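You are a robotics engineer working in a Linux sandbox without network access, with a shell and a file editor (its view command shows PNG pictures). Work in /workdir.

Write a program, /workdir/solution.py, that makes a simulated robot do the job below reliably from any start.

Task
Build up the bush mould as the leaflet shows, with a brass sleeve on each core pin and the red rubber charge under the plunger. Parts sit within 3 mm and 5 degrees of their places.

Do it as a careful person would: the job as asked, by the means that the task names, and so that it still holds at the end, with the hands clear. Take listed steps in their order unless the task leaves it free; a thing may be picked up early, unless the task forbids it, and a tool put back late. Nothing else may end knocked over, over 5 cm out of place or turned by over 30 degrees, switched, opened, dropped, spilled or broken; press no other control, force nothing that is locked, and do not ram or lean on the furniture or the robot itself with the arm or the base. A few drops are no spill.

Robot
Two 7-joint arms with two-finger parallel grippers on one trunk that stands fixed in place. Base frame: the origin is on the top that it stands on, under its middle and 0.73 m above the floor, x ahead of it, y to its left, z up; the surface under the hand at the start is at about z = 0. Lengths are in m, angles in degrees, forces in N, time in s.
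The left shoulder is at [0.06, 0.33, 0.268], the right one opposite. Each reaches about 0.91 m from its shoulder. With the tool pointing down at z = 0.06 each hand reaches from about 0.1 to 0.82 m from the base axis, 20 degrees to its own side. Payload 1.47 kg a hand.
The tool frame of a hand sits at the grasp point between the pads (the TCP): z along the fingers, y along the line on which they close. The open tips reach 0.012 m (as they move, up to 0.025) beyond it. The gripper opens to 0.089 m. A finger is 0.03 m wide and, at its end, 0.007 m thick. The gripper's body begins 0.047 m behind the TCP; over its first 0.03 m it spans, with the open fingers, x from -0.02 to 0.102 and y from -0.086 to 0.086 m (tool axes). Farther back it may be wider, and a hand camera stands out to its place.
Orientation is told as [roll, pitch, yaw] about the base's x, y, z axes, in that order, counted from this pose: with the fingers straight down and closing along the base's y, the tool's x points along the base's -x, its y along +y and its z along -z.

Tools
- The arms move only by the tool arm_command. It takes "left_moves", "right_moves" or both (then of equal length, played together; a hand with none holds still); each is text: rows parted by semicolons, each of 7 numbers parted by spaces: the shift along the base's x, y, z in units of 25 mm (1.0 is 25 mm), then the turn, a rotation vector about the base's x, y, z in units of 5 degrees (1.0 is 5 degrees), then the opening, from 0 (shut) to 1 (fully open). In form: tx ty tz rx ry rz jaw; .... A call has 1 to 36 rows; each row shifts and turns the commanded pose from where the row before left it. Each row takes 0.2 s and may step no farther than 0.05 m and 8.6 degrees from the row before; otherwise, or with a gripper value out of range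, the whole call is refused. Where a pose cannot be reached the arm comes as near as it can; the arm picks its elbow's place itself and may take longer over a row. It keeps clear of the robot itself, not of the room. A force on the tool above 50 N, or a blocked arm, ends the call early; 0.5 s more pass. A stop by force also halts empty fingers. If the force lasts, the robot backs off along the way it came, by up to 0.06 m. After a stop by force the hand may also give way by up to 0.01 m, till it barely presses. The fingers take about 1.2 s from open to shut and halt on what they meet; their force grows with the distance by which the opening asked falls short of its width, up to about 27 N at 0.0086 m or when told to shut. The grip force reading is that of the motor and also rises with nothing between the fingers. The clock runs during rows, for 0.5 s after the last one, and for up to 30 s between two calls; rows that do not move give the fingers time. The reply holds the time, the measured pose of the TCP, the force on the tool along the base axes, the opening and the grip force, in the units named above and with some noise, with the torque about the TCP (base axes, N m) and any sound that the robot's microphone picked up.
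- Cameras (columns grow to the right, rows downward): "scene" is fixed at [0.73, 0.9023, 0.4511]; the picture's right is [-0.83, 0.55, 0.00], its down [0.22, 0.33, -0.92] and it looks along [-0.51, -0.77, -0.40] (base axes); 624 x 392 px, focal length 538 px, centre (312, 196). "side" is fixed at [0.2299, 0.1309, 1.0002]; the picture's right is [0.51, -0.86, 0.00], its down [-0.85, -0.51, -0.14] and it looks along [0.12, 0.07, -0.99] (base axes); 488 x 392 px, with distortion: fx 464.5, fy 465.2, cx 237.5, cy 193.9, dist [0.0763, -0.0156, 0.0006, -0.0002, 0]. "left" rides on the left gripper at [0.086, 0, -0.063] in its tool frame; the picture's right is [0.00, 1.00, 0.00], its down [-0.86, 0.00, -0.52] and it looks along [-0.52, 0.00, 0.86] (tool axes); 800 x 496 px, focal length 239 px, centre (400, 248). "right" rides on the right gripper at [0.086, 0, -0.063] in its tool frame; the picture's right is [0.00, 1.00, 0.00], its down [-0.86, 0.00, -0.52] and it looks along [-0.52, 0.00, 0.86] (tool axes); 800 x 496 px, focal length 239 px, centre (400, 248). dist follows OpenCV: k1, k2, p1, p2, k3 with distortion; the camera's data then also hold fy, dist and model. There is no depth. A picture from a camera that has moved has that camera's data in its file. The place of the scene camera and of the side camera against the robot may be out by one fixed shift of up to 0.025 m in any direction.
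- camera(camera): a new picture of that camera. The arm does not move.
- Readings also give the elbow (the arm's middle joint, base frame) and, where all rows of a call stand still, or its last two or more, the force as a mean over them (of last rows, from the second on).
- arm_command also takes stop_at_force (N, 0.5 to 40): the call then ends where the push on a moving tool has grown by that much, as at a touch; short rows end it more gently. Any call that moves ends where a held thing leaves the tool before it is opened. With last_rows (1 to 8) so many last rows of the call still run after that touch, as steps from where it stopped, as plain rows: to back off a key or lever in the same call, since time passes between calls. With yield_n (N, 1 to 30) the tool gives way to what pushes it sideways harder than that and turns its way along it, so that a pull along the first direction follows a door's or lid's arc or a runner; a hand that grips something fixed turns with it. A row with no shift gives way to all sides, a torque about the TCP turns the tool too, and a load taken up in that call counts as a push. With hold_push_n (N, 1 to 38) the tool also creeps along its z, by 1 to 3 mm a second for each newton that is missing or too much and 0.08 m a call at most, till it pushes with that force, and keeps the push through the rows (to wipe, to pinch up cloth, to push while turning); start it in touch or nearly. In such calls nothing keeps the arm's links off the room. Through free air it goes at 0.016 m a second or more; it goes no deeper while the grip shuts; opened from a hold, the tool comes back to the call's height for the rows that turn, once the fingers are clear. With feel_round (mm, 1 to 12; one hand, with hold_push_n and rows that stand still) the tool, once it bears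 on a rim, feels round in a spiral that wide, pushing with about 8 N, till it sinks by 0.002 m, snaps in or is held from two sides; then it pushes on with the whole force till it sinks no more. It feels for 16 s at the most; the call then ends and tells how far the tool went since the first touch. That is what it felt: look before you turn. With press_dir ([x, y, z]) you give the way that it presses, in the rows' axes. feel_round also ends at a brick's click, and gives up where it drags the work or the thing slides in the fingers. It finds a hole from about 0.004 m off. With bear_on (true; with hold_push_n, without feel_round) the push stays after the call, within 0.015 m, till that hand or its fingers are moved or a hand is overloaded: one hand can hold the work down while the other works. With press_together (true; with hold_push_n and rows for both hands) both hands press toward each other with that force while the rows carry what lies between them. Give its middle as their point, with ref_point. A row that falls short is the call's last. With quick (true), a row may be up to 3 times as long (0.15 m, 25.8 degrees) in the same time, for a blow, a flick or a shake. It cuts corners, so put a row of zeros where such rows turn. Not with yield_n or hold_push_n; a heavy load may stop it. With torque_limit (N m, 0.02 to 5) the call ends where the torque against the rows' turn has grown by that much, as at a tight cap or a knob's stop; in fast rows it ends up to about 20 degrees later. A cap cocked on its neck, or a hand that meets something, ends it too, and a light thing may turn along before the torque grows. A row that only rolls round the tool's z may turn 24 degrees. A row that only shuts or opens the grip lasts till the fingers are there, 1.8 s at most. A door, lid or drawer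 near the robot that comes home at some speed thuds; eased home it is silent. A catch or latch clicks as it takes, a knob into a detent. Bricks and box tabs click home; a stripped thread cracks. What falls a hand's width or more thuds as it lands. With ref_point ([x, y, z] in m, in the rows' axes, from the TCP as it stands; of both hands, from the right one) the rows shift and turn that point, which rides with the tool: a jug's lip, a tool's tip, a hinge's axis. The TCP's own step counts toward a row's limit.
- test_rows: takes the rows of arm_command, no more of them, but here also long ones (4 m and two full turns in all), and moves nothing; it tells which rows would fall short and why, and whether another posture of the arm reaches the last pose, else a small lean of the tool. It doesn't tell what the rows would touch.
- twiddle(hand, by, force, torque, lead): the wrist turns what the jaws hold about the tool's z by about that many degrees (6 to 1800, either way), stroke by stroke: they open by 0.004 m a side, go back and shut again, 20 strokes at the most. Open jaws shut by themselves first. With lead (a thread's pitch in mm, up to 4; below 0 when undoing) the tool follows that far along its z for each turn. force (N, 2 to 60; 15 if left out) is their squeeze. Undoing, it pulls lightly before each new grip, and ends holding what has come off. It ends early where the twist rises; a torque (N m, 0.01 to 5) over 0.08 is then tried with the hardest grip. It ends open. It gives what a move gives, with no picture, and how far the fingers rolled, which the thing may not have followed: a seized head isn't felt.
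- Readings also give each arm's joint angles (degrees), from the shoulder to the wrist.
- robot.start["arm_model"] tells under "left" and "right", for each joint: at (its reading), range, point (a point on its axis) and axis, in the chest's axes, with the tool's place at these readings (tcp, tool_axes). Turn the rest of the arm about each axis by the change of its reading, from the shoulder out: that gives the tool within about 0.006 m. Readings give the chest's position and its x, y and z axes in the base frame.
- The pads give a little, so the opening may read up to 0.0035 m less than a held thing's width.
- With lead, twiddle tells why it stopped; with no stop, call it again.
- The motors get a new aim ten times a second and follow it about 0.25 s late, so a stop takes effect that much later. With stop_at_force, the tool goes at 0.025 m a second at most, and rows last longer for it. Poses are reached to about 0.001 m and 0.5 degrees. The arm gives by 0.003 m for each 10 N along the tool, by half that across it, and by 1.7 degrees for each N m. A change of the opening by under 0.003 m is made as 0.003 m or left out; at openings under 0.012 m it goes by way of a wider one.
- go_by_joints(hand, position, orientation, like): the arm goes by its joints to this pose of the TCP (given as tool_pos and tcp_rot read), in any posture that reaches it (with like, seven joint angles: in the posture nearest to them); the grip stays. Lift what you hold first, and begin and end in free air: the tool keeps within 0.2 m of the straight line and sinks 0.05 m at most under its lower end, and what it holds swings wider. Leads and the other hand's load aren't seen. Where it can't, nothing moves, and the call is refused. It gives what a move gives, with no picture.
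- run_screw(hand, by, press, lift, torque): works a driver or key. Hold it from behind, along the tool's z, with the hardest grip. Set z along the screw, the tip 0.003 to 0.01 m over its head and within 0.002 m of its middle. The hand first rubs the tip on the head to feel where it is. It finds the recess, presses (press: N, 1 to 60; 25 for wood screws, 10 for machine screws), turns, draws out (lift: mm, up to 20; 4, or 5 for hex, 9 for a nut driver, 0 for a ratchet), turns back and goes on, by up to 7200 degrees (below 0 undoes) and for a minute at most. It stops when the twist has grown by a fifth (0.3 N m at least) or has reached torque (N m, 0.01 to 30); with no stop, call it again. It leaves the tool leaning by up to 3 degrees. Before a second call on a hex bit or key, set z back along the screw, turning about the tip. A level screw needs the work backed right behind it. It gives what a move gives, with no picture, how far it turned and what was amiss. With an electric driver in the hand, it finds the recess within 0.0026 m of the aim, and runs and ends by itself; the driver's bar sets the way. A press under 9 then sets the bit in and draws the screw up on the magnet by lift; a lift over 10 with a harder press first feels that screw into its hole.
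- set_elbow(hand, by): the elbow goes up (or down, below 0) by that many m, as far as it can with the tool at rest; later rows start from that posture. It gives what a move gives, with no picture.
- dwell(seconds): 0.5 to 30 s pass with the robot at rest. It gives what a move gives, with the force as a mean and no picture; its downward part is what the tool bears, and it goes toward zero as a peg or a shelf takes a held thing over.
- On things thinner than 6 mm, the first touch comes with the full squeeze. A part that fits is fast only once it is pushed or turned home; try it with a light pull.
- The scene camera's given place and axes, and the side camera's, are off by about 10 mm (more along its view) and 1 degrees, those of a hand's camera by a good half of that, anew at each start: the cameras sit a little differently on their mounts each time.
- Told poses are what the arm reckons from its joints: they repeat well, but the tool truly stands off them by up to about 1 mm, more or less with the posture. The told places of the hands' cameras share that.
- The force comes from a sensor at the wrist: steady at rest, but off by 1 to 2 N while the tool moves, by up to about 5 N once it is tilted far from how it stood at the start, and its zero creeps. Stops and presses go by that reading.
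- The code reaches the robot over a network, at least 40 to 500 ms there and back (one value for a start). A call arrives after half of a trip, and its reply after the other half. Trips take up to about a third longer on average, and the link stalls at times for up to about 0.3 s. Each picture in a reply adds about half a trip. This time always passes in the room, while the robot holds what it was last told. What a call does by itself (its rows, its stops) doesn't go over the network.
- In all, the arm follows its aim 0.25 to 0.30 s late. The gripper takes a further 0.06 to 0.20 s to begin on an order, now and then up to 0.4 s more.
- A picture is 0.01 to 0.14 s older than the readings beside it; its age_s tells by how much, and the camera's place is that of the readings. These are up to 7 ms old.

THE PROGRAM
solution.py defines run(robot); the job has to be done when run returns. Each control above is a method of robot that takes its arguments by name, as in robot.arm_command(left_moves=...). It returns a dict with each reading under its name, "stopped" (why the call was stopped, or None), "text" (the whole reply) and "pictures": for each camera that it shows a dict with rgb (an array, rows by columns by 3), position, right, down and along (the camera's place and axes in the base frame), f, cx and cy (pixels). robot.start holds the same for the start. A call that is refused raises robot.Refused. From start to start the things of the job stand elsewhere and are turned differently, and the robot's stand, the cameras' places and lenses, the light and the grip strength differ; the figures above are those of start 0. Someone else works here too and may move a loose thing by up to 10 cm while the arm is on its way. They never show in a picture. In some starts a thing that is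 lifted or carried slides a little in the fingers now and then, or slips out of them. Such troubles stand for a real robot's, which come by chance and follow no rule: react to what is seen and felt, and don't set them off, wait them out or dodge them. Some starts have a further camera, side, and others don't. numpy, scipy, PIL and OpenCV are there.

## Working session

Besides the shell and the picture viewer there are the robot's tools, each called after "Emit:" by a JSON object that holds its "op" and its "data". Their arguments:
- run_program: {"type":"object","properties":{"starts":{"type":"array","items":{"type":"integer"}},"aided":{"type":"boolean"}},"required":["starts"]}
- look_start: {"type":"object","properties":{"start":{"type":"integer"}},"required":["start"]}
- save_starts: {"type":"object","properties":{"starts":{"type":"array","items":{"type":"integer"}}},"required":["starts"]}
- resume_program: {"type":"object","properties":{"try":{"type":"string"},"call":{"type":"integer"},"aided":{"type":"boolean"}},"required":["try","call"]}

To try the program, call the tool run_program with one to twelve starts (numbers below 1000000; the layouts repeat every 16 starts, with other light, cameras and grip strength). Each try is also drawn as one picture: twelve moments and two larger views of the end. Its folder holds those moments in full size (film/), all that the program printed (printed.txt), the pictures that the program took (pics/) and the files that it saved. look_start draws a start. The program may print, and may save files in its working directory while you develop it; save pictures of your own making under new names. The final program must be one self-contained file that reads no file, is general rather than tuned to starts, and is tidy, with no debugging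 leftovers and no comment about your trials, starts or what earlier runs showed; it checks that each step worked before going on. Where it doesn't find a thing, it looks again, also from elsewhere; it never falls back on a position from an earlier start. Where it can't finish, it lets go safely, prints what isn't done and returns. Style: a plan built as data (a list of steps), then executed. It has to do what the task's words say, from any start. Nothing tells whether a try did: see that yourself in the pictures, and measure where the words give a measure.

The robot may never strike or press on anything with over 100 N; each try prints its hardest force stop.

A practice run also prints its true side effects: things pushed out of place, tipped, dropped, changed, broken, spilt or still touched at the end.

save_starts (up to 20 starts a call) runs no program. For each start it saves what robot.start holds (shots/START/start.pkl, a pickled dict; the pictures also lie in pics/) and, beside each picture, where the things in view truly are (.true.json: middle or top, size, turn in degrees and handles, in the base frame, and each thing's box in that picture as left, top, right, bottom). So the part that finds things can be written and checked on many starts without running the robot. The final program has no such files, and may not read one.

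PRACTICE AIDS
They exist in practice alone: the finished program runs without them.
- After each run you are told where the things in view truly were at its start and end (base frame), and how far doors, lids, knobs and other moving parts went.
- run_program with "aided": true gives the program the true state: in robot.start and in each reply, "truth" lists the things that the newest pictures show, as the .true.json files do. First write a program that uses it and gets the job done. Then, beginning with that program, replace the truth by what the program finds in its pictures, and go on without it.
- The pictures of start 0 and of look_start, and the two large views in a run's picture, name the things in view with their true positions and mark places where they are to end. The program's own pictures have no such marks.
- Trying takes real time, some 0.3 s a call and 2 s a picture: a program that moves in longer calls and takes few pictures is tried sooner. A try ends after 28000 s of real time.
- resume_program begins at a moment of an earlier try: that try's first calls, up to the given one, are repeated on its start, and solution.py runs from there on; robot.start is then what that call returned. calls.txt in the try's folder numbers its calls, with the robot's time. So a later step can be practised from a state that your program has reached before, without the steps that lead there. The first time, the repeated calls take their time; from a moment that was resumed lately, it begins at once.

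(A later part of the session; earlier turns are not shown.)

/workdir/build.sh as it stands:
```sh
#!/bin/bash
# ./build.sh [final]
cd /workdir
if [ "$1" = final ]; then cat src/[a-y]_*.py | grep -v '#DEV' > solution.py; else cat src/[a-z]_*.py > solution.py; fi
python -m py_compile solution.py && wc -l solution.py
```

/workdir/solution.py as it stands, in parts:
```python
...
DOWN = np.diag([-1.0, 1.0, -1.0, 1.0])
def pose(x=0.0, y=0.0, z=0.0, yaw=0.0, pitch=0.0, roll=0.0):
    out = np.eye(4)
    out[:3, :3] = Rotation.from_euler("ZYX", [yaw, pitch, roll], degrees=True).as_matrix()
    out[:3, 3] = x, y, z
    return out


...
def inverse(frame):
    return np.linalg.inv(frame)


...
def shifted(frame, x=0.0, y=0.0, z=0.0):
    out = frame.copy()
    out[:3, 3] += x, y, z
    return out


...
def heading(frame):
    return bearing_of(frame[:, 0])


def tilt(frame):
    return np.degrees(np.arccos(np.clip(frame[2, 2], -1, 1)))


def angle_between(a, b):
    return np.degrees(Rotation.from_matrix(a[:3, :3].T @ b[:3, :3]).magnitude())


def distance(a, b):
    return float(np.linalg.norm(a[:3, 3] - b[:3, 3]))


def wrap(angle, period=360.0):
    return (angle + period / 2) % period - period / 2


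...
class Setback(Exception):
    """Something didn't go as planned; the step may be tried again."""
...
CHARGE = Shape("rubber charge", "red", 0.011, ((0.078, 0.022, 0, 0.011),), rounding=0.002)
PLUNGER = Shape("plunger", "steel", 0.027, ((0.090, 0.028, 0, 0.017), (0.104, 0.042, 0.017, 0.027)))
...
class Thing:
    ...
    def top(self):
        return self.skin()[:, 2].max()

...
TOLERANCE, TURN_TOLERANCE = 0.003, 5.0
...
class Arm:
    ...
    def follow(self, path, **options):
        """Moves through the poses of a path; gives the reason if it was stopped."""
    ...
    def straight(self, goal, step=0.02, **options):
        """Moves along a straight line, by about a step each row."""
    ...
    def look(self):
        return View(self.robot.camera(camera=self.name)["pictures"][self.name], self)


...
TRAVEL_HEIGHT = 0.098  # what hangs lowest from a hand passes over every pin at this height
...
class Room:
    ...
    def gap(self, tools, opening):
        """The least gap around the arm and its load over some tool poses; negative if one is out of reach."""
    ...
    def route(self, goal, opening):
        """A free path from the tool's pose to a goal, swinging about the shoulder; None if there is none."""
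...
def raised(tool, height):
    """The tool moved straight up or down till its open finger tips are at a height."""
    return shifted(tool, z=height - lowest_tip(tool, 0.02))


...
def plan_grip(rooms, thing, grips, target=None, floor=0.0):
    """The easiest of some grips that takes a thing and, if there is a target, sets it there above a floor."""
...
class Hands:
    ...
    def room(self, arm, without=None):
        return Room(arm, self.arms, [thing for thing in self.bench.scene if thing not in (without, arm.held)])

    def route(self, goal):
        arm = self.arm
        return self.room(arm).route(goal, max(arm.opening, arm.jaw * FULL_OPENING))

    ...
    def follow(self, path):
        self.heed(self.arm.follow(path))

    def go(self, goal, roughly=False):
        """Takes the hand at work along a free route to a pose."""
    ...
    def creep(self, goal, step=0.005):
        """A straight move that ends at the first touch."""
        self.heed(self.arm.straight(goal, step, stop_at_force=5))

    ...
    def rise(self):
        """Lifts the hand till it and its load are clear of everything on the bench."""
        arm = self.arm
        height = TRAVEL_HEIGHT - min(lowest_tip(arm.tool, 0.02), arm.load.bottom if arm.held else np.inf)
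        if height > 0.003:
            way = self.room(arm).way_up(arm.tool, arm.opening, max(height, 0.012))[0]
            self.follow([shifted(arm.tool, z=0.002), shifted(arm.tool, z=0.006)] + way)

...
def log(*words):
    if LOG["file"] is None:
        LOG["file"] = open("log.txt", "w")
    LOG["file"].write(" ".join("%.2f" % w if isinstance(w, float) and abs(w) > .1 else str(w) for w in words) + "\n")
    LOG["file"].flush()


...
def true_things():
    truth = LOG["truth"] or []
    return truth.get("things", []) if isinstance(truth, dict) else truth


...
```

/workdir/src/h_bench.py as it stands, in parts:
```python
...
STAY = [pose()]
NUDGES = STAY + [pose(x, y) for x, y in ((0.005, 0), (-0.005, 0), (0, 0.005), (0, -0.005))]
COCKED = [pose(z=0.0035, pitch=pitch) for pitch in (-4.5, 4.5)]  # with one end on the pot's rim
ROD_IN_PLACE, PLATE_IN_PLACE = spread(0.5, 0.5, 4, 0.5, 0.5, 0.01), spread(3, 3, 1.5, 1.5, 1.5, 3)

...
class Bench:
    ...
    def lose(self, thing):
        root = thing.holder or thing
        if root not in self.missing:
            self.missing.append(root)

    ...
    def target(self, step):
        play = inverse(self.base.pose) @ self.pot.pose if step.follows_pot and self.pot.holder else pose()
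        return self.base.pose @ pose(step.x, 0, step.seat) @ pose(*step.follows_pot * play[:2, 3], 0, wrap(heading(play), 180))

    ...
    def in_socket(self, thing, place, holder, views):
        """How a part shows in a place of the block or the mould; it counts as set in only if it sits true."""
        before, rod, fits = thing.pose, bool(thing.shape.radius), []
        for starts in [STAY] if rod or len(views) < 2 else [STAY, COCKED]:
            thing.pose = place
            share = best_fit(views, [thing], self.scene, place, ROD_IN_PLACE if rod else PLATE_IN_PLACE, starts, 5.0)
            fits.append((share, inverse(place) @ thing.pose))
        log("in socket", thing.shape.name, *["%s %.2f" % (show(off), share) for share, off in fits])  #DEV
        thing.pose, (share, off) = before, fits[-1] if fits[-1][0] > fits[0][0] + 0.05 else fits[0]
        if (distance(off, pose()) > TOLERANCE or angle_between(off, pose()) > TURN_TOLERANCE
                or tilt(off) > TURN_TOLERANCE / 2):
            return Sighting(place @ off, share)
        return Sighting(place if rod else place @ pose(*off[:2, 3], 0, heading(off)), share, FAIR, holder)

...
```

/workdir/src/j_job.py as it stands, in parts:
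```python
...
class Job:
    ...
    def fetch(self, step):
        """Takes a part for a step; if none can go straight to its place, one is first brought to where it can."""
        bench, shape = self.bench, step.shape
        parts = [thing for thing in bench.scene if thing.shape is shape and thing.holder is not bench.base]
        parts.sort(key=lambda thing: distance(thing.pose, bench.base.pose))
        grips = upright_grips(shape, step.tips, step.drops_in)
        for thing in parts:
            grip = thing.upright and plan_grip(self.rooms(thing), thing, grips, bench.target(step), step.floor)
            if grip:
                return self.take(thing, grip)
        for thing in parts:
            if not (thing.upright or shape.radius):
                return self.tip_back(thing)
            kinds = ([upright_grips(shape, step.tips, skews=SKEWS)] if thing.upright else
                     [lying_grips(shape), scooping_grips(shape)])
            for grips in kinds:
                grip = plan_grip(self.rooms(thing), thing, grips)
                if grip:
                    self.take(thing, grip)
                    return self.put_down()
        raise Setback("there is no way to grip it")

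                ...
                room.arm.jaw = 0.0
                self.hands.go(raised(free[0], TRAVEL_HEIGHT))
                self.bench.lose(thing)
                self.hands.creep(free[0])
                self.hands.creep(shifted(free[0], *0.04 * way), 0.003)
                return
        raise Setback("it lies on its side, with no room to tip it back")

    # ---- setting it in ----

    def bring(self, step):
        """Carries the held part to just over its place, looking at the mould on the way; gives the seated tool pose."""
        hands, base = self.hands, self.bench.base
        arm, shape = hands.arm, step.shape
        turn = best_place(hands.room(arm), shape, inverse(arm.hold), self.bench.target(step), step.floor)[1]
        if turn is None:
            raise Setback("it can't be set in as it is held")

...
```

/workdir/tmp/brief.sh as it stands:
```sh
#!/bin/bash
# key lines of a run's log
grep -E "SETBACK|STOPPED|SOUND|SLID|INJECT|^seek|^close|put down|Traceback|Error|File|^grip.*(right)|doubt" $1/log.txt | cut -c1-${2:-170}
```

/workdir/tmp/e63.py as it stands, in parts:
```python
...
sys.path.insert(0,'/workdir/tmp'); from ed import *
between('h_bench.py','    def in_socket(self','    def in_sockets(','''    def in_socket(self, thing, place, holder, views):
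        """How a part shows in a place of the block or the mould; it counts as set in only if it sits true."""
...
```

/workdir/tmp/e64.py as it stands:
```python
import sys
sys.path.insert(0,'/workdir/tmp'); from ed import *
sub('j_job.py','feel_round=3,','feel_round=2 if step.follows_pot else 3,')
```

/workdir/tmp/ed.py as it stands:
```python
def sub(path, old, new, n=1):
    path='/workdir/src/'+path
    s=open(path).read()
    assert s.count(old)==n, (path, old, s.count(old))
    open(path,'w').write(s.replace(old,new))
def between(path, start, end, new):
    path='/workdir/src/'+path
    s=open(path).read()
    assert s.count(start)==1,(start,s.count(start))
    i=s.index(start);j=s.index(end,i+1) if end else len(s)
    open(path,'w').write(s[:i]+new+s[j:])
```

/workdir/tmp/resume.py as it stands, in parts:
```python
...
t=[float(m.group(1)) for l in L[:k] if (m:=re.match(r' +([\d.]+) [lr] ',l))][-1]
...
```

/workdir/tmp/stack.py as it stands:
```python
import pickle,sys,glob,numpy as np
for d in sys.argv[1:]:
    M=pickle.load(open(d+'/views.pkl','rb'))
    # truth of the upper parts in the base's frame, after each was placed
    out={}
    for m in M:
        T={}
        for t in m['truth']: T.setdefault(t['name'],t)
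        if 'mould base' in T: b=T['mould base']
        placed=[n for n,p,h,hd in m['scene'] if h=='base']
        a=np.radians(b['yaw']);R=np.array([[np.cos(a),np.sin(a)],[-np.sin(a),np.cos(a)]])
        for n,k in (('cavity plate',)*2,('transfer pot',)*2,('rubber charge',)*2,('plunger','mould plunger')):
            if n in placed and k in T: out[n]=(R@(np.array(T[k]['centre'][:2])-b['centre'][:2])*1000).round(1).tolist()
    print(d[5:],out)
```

```bash
cd /workdir && cp -r src src_v6 && cat > tmp/e70.py <<'EOF'
import sys; sys.path.insert(0,'/workdir/tmp')
from ed import *
sub('h_bench.py','''COCKED = [pose(z=0.0035, pitch=pitch) for pitch in (-4.5, 4.5)]  # with one end on the pot's rim
''','''
# How a part may lie amiss in the pot: the charge aside of the middle, the plunger with one end on the rim
AMISS = {CHARGE: NUDGES[1:], PLUNGER: [pose(z=0.0035, pitch=pitch) for pitch in (-4.5, 4.5)]}
''')
sub('h_bench.py','''        for starts in [STAY] if rod or len(views) < 2 else [STAY, COCKED]:''','''        for starts in [STAY, AMISS[thing.shape]] if thing.shape in AMISS and len(views) > 1 else [STAY]:''')
sub('h_bench.py','''        if (distance(off, pose()) > TOLERANCE or angle_between(off, pose()) > TURN_TOLERANCE
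                or tilt(off) > TURN_TOLERANCE / 2):''','''        margin = 0.75 if thing.shape is CHARGE else 1.0
        if (distance(off, pose()) > margin * TOLERANCE or angle_between(off, pose()) > margin * TURN_TOLERANCE
                or tilt(off) > TURN_TOLERANCE / 2):''')
sub('j_job.py','''        for thing in parts:
            grip = thing.upright and plan_grip(''','''        for thing in parts:
            if step.drops_in and thing.upright and distance(thing.pose, bench.target(step)) < 0.009:
                return self.slide(thing, bench.target(step))
            grip = thing.upright and plan_grip(''')
sub('j_job.py','''    # ---- setting it in ----
''','''    def slide(self, thing, target):
        """Slides a part that lies loose beside its place into it, with the shut finger tips on its top."""
        hands, arm = self.hands, self.hands.arm
        arm.jaw, room = 0.0, hands.room(arm, thing)
        lies = pose(*thing.pose[:3, 3], heading(thing.pose))
        tools = (raised(lies @ pose(yaw=yaw, pitch=lean) @ DOWN, thing.top + 0.012)
                 for lean in (0, 14, -14, 28, -28) for yaw in (0, 180))
        tool = next((tool for tool in tools if room.gap([tool], 0) > 0 and hands.route(raised(tool, TRAVEL_HEIGHT))), None)
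        if tool is None:
            raise Setback("there is no room to slide it")
        hands.go(raised(tool, TRAVEL_HEIGHT))
        self.bench.lose(thing)
        hands.creep(tool)
        if arm.straight(shifted(tool, z=-0.016), 0.001, stop_at_force=2):
            way, grip = inverse(lies) @ target, inverse(lies) @ arm.tool
            path = [lies @ pose(*share * way[:2, 3], 0, share * wrap(heading(way), 180)) @ grip
                    for share in (0, 0, 0, 0.25, 0.5, 0.75, 1)]
            arm.follow(path, hold_push_n=3, press_dir=[0, 0, -1])

    # ---- setting it in ----
''')
EOF
python tmp/e70.py && python tmp/resume.py 019_start55 "done: rubber charge" 2 && cat >> solution.py <<'EOF'


def HOOK(job):
    hands, bench = job.hands, job.bench
    thing = next(t for t in bench.things if t.shape is CHARGE)
    job.slide(thing, thing.pose @ pose(0.006, 0.002, 0, 2))
    thing.holder = None
    hands.rise()
    hands.arm.look()
    log("TRUE", [(t["name"], t["centre"], t["yaw"]) for t in true_things() if t["name"] in ("rubber charge", "transfer pot", "mould base")])
EOF
```

```text
1982 solution.py
try 019_start55 call 312 time 683.9
```

Emit:
{"op": "resume_program", "data": {"try": "019_start55", "call": 312, "aided": true}}

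```text
start 55: the program ran to its end; ended at 940 s after 82 calls; force stops 0; side effects: none; picture: runs/024_start55/film.png
truly, at the start (base frame, m): mould base middle [0.509, -0.027, 0.014], turned 99.0 degrees; core pin middle [0.407, -0.043, 0.026], turned 93.0 degrees; core pin middle [0.365, -0.046, 0.026], turned 93.0 degrees; core pin middle [0.323, -0.048, 0.026], turned 93.0 degrees; guide pin middle [0.396, -0.09, 0.036], turned 93.0 degrees; guide pin middle [0.34, -0.093, 0.036], turned 93.0 degrees; brass sleeve middle [0.633, -0.1, 0.013], turned 68.0 degrees; brass sleeve middle [0.328, 0.083, 0.013], turned -50.0 degrees; brass sleeve middle [0.429, 0.116, 0.013], turned 17.0 degrees; cavity plate middle [0.73, 0.029, 0.013], turned -174.0 degrees; transfer pot middle [0.771, -0.065, 0.012], turned 179.0 degrees; rubber charge middle [0.582, 0.237, 0.006], turned -157.0 degrees; mould plunger middle [0.665, 0.13, 0.014], turned 30.0 degrees; pin block middle [0.366, -0.069, 0.009], turned -177.0 degrees; mould leaflet middle [0.64, -0.27, 0.133], turned 178.0 degrees
truly, at the end (base frame, m): mould base middle [0.509, -0.027, 0.014], turned 99.0 degrees; guide pin middle [0.52, -0.095, 0.042], turned 99.0 degrees; guide pin middle [0.498, 0.041, 0.042], turned 143.0 degrees; cavity plate middle [0.509, -0.027, 0.041], turned 99.0 degrees; transfer pot middle [0.51, -0.027, 0.066], turned -81.0 degrees; rubber charge middle [0.508, -0.026, 0.065], turned 100.0 degrees; mould plunger middle [0.51, -0.027, 0.084], turned -81.0 degrees
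```

```bash
cd /workdir && grep -E "TRUE|in socket|SETBACK|^seek|^close|done|STOPPED|Traceback" runs/024*/log.txt | cut -c1-240; cat runs/024*/printed.txt
```

```text
TRUE [('mould base', [0.509, -0.027, 0.014], 99.0), ('transfer pot', [0.509, -0.026, 0.066], -81.0), ('rubber charge', [0.506, -0.022, 0.066], 101.0)]
seek base [509, -27, 14]u 0.84*0.56 [504, 1, 14]u 0.30*0.38 [513, -55, 14]u 0.30*0.38
close base [509, -27, 14]u 0.85*0.56 [504, 0, 14]u 0.29*0.38
in socket rubber charge (2.6 1.6 -1.5 | 1.6 -0.8 -0.0) 0.57 (4.9 1.8 0.9 | 1.2 -0.1 0.1) 0.79
seek rubber charge [506, -22, 66]u 0.79*0.60 [506, -25, 84]u 0.54*0.72 [509, -179, 11]l 0.57*0.59
in socket rubber charge (1.2 1.4 -2.3 | 1.6 -1.0 -0.0) 0.52 (4.9 1.8 1.0 | 1.2 0.4 0.0) 0.78
close rubber charge [506, -22, 67]u 0.78*0.60 [506, -26, 84]u 0.54*0.73 [531, -32, 89]l 0.33*0.67
in socket rubber charge (1.6 0.8 0.8 | 1.2 0.3 0.0) 0.79 (1.6 0.8 0.8 | 1.1 0.4 -0.1) 0.79
seek rubber charge [508, -25, 66]uS 0.79*0.60 [507, -28, 84]u 0.61*0.74 [510, -174, 11]l 0.40*0.57
in socket rubber charge (1.9 0.6 -0.2 | 0.6 0.4 -0.1) 0.71 (1.7 0.7 0.3 | 0.6 0.7 0.1) 0.73
close rubber charge [507, -28, 84]u 0.63*0.73 [508, -25, 66]uS 0.71*0.60 [504, -11, 84]u 0.41*0.53
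==== done: rubber charge
in socket plunger (0.1 -0.6 -0.2 | -0.2 0.2 0.2) 0.82 (-1.2 -1.0 1.5 | 0.0 1.7 -0.1) 0.73
==== done: plunger
```

```bash
cd /workdir && ./build.sh && tail -5 solution.py
```

```text
1982 solution.py
    try:
        real_run(Spy(robot))
    except Exception:
        log(traceback.format_exc())
        print(traceback.format_exc()[-300:])
```

Emit:
{"op": "run_program", "data": {"starts": [62,50,52,54,61], "aided": true}}

```text
start 62: the program ran to its end; ended at 602 s after 326 calls; force stops 0; side effects: none; picture: runs/025_start62/film.png
truly, at the start (base frame, m): mould base middle [0.375, 0.206, 0.014], turned 28.0 degrees; core pin middle [0.263, 0.096, 0.026], turned 138.0 degrees; core pin middle [0.235, 0.065, 0.026], turned 138.0 degrees; core pin middle [0.207, 0.033, 0.026], turned 138.0 degrees; guide pin middle [0.288, 0.055, 0.036], turned 138.0 degrees; guide pin middle [0.251, 0.013, 0.036], turned 138.0 degrees; brass sleeve middle [0.371, -0.01, 0.013], turned 96.0 degrees; brass sleeve middle [0.255, 0.35, 0.013], turned -66.0 degrees; brass sleeve middle [0.196, 0.175, 0.013], turned 128.0 degrees; cavity plate middle [0.556, 0.31, 0.013], turned 134.0 degrees; transfer pot middle [0.445, 0.101, 0.012], turned -130.0 degrees; rubber charge middle [0.163, 0.255, 0.006], turned 67.0 degrees; mould plunger middle [0.365, 0.46, 0.014], turned -18.0 degrees; mould leaflet middle [0.563, -0.012, 0.133], turned -133.0 degrees; rubber puck middle [0.548, 0.513, 0.006], turned 135.0 degrees; rubber puck middle [0.59, 0.47, 0.006], turned 135.0 degrees
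truly, at the end (base frame, m): mould base middle [0.375, 0.206, 0.014], turned 28.0 degrees; core pin middle [0.345, 0.19, 0.032], turned 148.0 degrees; core pin middle [0.375, 0.206, 0.032], turned -167.0 degrees; core pin middle [0.405, 0.222, 0.032], turned -167.0 degrees; guide pin middle [0.314, 0.174, 0.042], turned 148.0 degrees; guide pin middle [0.436, 0.238, 0.042], turned -168.0 degrees; brass sleeve middle [0.406, 0.222, 0.041], turned -131.0 degrees; brass sleeve middle [0.375, 0.207, 0.041], turned -40.0 degrees; brass sleeve middle [0.345, 0.191, 0.041], turned -160.0 degrees; cavity plate middle [0.375, 0.207, 0.041], turned -152.0 degrees; transfer pot middle [0.375, 0.207, 0.066], turned -153.0 degrees; rubber charge middle [0.376, 0.206, 0.065], turned -153.0 degrees; mould plunger middle [0.376, 0.206, 0.084], turned 27.0 degrees
The mould is built.

start 50: the program ran to its end; ended at 775 s after 334 calls; force stops 0; side effects: none; picture: runs/025_start50/film.png
truly, at the start (base frame, m): mould base middle [0.264, 0.358, 0.014], turned -41.0 degrees; core pin middle [0.377, 0.167, 0.026], turned 123.0 degrees; core pin middle [0.342, 0.144, 0.026], turned 123.0 degrees; core pin middle [0.306, 0.121, 0.026], turned 123.0 degrees; guide pin middle [0.39, 0.121, 0.036], turned 123.0 degrees; guide pin middle [0.344, 0.091, 0.036], turned 123.0 degrees; brass sleeve middle [0.429, 0.068, 0.013], turned -139.0 degrees; brass sleeve middle [0.313, 0.242, 0.013], turned 69.0 degrees; brass sleeve middle [0.264, 0.034, 0.013], turned -171.0 degrees; cavity plate middle [0.525, 0.447, 0.013], turned -100.0 degrees; transfer pot middle [0.58, 0.275, 0.012], turned 74.0 degrees; rubber charge middle [0.71, 0.38, 0.006], turned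 4.0 degrees; mould plunger middle [0.387, 0.528, 0.014], turned -16.0 degrees; pin block middle [0.354, 0.125, 0.009], turned -147.0 degrees; mould leaflet middle [0.631, 0.035, 0.133], turned -137.0 degrees; rubber puck middle [0.619, 0.583, 0.006], turned 135.0 degrees
truly, at the end (base frame, m): mould base middle [0.264, 0.358, 0.014], turned -41.0 degrees; core pin middle [0.29, 0.336, 0.032], turned 169.0 degrees; core pin middle [0.264, 0.358, 0.032], turned 152.0 degrees; core pin middle [0.239, 0.38, 0.032], turned 152.0 degrees; guide pin middle [0.316, 0.313, 0.042], turned 124.0 degrees; guide pin middle [0.212, 0.404, 0.042], turned -161.0 degrees; brass sleeve middle [0.239, 0.38, 0.041], turned -151.0 degrees; brass sleeve middle [0.29, 0.336, 0.041], turned 58.0 degrees; brass sleeve middle [0.264, 0.358, 0.041], turned -123.0 degrees; cavity plate middle [0.264, 0.358, 0.041], turned 139.0 degrees; transfer pot middle [0.265, 0.358, 0.066], turned -41.0 degrees; rubber charge middle [0.266, 0.357, 0.065], turned -41.0 degrees; mould plunger middle [0.265, 0.358, 0.084], turned -42.0 degrees
The mould is built.

start 52: the program ran to its end; ended at 562 s after 319 calls; force stops 0; side effects: none; picture: runs/025_start52/film.png
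truly, at the start (base frame, m): mould base middle [0.255, 0.27, 0.014], turned 2.0 degrees; core pin middle [0.392, 0.206, 0.026], turned 125.0 degrees; core pin middle [0.358, 0.182, 0.026], turned 125.0 degrees; core pin middle [0.324, 0.158, 0.026], turned 125.0 degrees; guide pin middle [0.407, 0.16, 0.036], turned 125.0 degrees; guide pin middle [0.361, 0.128, 0.036], turned 125.0 degrees; brass sleeve middle [0.382, 0.458, 0.013], turned -141.0 degrees; brass sleeve middle [0.529, 0.311, 0.013], turned -57.0 degrees; brass sleeve middle [0.334, 0.408, 0.013], turned 176.0 degrees; cavity plate middle [0.47, 0.367, 0.013], turned -144.0 degrees; transfer pot middle [0.608, 0.3, 0.012], turned 47.0 degrees; rubber charge middle [0.529, 0.175, 0.006], turned -171.0 degrees; mould plunger middle [0.487, 0.578, 0.014], turned 170.0 degrees; mould leaflet middle [0.658, 0.063, 0.133], turned -140.0 degrees; rubber puck middle [0.619, 0.583, 0.006], turned 135.0 degrees; pin block middle [0.371, 0.163, 0.009], turned -145.0 degrees
truly, at the end (base frame, m): mould base middle [0.255, 0.27, 0.014], turned 2.0 degrees; core pin middle [0.289, 0.271, 0.032], turned 138.0 degrees; core pin middle [0.255, 0.27, 0.032], turned 150.0 degrees; core pin middle [0.221, 0.269, 0.032], turned 138.0 degrees; guide pin middle [0.324, 0.273, 0.042], turned 137.0 degrees; guide pin middle [0.186, 0.267, 0.042], turned 139.0 degrees; brass sleeve middle [0.255, 0.27, 0.041], turned -155.0 degrees; brass sleeve middle [0.289, 0.271, 0.041], turned -39.0 degrees; brass sleeve middle [0.221, 0.269, 0.041], turned 159.0 degrees; cavity plate middle [0.255, 0.27, 0.041], turned -178.0 degrees; transfer pot middle [0.255, 0.27, 0.066], turned 2.0 degrees; rubber charge middle [0.256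, 0.27, 0.065], turned -178.0 degrees; mould plunger middle [0.256, 0.27, 0.084], turned -178.0 degrees
The mould is built.

start 54: the program ran to its end; ended at 592 s after 320 calls; force stops 0; side effects: none; picture: runs/025_start54/film.png
truly, at the start (base frame, m): mould base middle [0.579, 0.043, 0.014], turned 89.0 degrees; core pin middle [0.405, 0.08, 0.026], turned 103.0 degrees; core pin middle [0.364, 0.071, 0.026], turned 103.0 degrees; core pin middle [0.323, 0.062, 0.026], turned 103.0 degrees; guide pin middle [0.402, 0.032, 0.036], turned 103.0 degrees; guide pin middle [0.347, 0.02, 0.036], turned 103.0 degrees; brass sleeve middle [0.589, -0.089, 0.013], turned 141.0 degrees; brass sleeve middle [0.479, -0.053, 0.013], turned -138.0 degrees; brass sleeve middle [0.334, 0.138, 0.013], turned -31.0 degrees; cavity plate middle [0.736, 0.078, 0.013], turned 175.0 degrees; transfer pot middle [0.748, -0.027, 0.012], turned 168.0 degrees; rubber charge middle [0.712, 0.273, 0.006], turned -107.0 degrees; mould plunger middle [0.57, 0.251, 0.014], turned 26.0 degrees; mould leaflet middle [0.673, -0.22, 0.133], turned -178.0 degrees; pin block middle [0.369, 0.048, 0.009], turned -167.0 degrees
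truly, at the end (base frame, m): mould base middle [0.579, 0.043, 0.014], turned 89.0 degrees; core pin middle [0.578, 0.009, 0.032], turned 134.0 degrees; core pin middle [0.579, 0.042, 0.032], turned 75.0 degrees; core pin middle [0.579, 0.076, 0.032], turned 89.0 degrees; guide pin middle [0.578, -0.027, 0.042], turned 133.0 degrees; guide pin middle [0.58, 0.111, 0.042], turned 147.0 degrees; brass sleeve middle [0.579, 0.008, 0.041], turned 6.0 degrees; brass sleeve middle [0.579, 0.042, 0.041], turned 176.0 degrees; brass sleeve middle [0.58, 0.076, 0.041], turned -92.0 degrees; cavity plate middle [0.579, 0.042, 0.041], turned 89.0 degrees; transfer pot middle [0.579, 0.042, 0.066], turned 89.0 degrees; rubber charge middle [0.58, 0.042, 0.065], turned 89.0 degrees; mould plunger middle [0.579, 0.043, 0.084], turned -91.0 degrees
The mould is built.

start 61: the program ran to its end; ended at 798 s after 369 calls; force stops 0; side effects: none; picture: runs/025_start61/film.png
truly, at the start (base frame, m): mould base middle [0.554, -0.016, 0.014], turned -31.0 degrees; core pin middle [0.398, 0.074, 0.026], turned 95.0 degrees; core pin middle [0.356, 0.07, 0.026], turned 95.0 degrees; core pin middle [0.315, 0.066, 0.026], turned 95.0 degrees; guide pin middle [0.389, 0.027, 0.036], turned 95.0 degrees; guide pin middle [0.333, 0.021, 0.036], turned 95.0 degrees; brass sleeve middle [0.356, -0.035, 0.013], turned -144.0 degrees; brass sleeve middle [0.56, 0.157, 0.013], turned 16.0 degrees; brass sleeve middle [0.444, 0.169, 0.013], turned -159.0 degrees; cavity plate middle [0.607, 0.25, 0.013], turned 19.0 degrees; transfer pot middle [0.771, -0.017, 0.012], turned -19.0 degrees; rubber charge middle [0.425, 0.225, 0.006], turned 29.0 degrees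; mould plunger middle [0.808, 0.194, 0.014], turned -95.0 degrees; mould leaflet middle [0.636, -0.238, 0.133], turned -179.0 degrees; pin block middle [0.359, 0.047, 0.009], turned -175.0 degrees
truly, at the end (base frame, m): mould base middle [0.554, -0.016, 0.014], turned -31.0 degrees; core pin middle [0.583, -0.034, 0.032], turned 135.0 degrees; core pin middle [0.554, -0.017, 0.032], turned 108.0 degrees; core pin middle [0.525, 0.001, 0.032], turned 102.0 degrees; guide pin middle [0.613, -0.053, 0.042], turned 104.0 degrees; guide pin middle [0.495, 0.019, 0.042], turned 118.0 degrees; brass sleeve middle [0.554, -0.017, 0.041], turned -97.0 degrees; brass sleeve middle [0.583, -0.034, 0.041], turned -10.0 degrees; brass sleeve middle [0.525, 0.001, 0.041], turned -159.0 degrees; cavity plate middle [0.554, -0.017, 0.041], turned -31.0 degrees; transfer pot middle [0.555, -0.017, 0.066], turned -31.0 degrees; rubber charge middle [0.555, -0.017, 0.065], turned -31.0 degrees; mould plunger middle [0.555, -0.017, 0.084], turned -31.0 degrees
cavity plate: the part has slipped out of the fingers
The mould is built.
```

```bash
cd /workdir && for d in runs/025*; do echo == $d; tmp/brief.sh $d 150 | head -14; done; python tmp/stack.py runs/025*
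```

```text
== runs/025_start50
seek guide pin [317, 313, 42]uS 0.68*0.60 [309, 322, 59]u 0.37*0.33 [346, 103, 50]u 0.42*0.29
close guide pin [316, 313, 42]uS 0.68*0.60 [308, 322, 60]u 0.34*0.36 [213, 404, 42]uS 0.20*0.60
   doubt plunger 0.60 (387.4 529.1 -0.0 | 164.0 0.0 0.0)
   doubt plunger 0.60 (386.8 528.3 -0.0 | 164.3 0.0 0.0)
== runs/025_start52
== runs/025_start54
   doubt plunger 0.66 (569.8 250.8 -0.0 | 25.9 0.0 0.0)
== runs/025_start61
SOUND ['heard: thud']
STOPPED stopped in row 8 (left hand): the held thing left the tool; the commanded pose is now the measured one
SETBACK the part has slipped out of the fingers
seek cavity plate [596, 95, 13]u 0.78*0.81 [629, 99, 13]u 0.40*0.65 [562, 91, 13]u 0.38*0.64
close cavity plate [596, 95, 13]u 0.78*0.79 [562, 91, 13]u 0.40*0.65 [555, -16, 41]uS 0.20*0.60
   doubt plunger 0.65 (809.3 193.1 0.0 | 85.3 0.0 0.0)
put down (619.5 99.7 2.0 | 160.0 0.1 -0.2)
   doubt plunger 0.65 (619.5 96.7 0.0 | 160.0 0.0 0.0)
== runs/025_start62
put down (440.1 100.0 2.0 | -159.9 -0.0 -0.1)
   doubt plunger 0.61 (364.7 462.0 0.0 | 161.4 0.0 0.0)
025_start50 {'cavity plate': [0.0, 0.0], 'transfer pot': [0.8, 0.7], 'rubber charge': [2.2, 0.6]}
025_start52 {'cavity plate': [0.0, 0.0], 'transfer pot': [0.0, 0.0], 'rubber charge': [1.0, -0.0]}
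025_start54 {'cavity plate': [-1.0, -0.0], 'transfer pot': [-1.0, -0.0], 'rubber charge': [-1.0, -1.0]}
025_start61 {'cavity plate': [0.5, -0.9], 'transfer pot': [1.4, -0.3], 'rubber charge': [1.4, -0.3]}
025_start62 {'cavity plate': [0.5, 0.9], 'transfer pot': [0.5, 0.9], 'rubber charge': [0.9, -0.5]}
```

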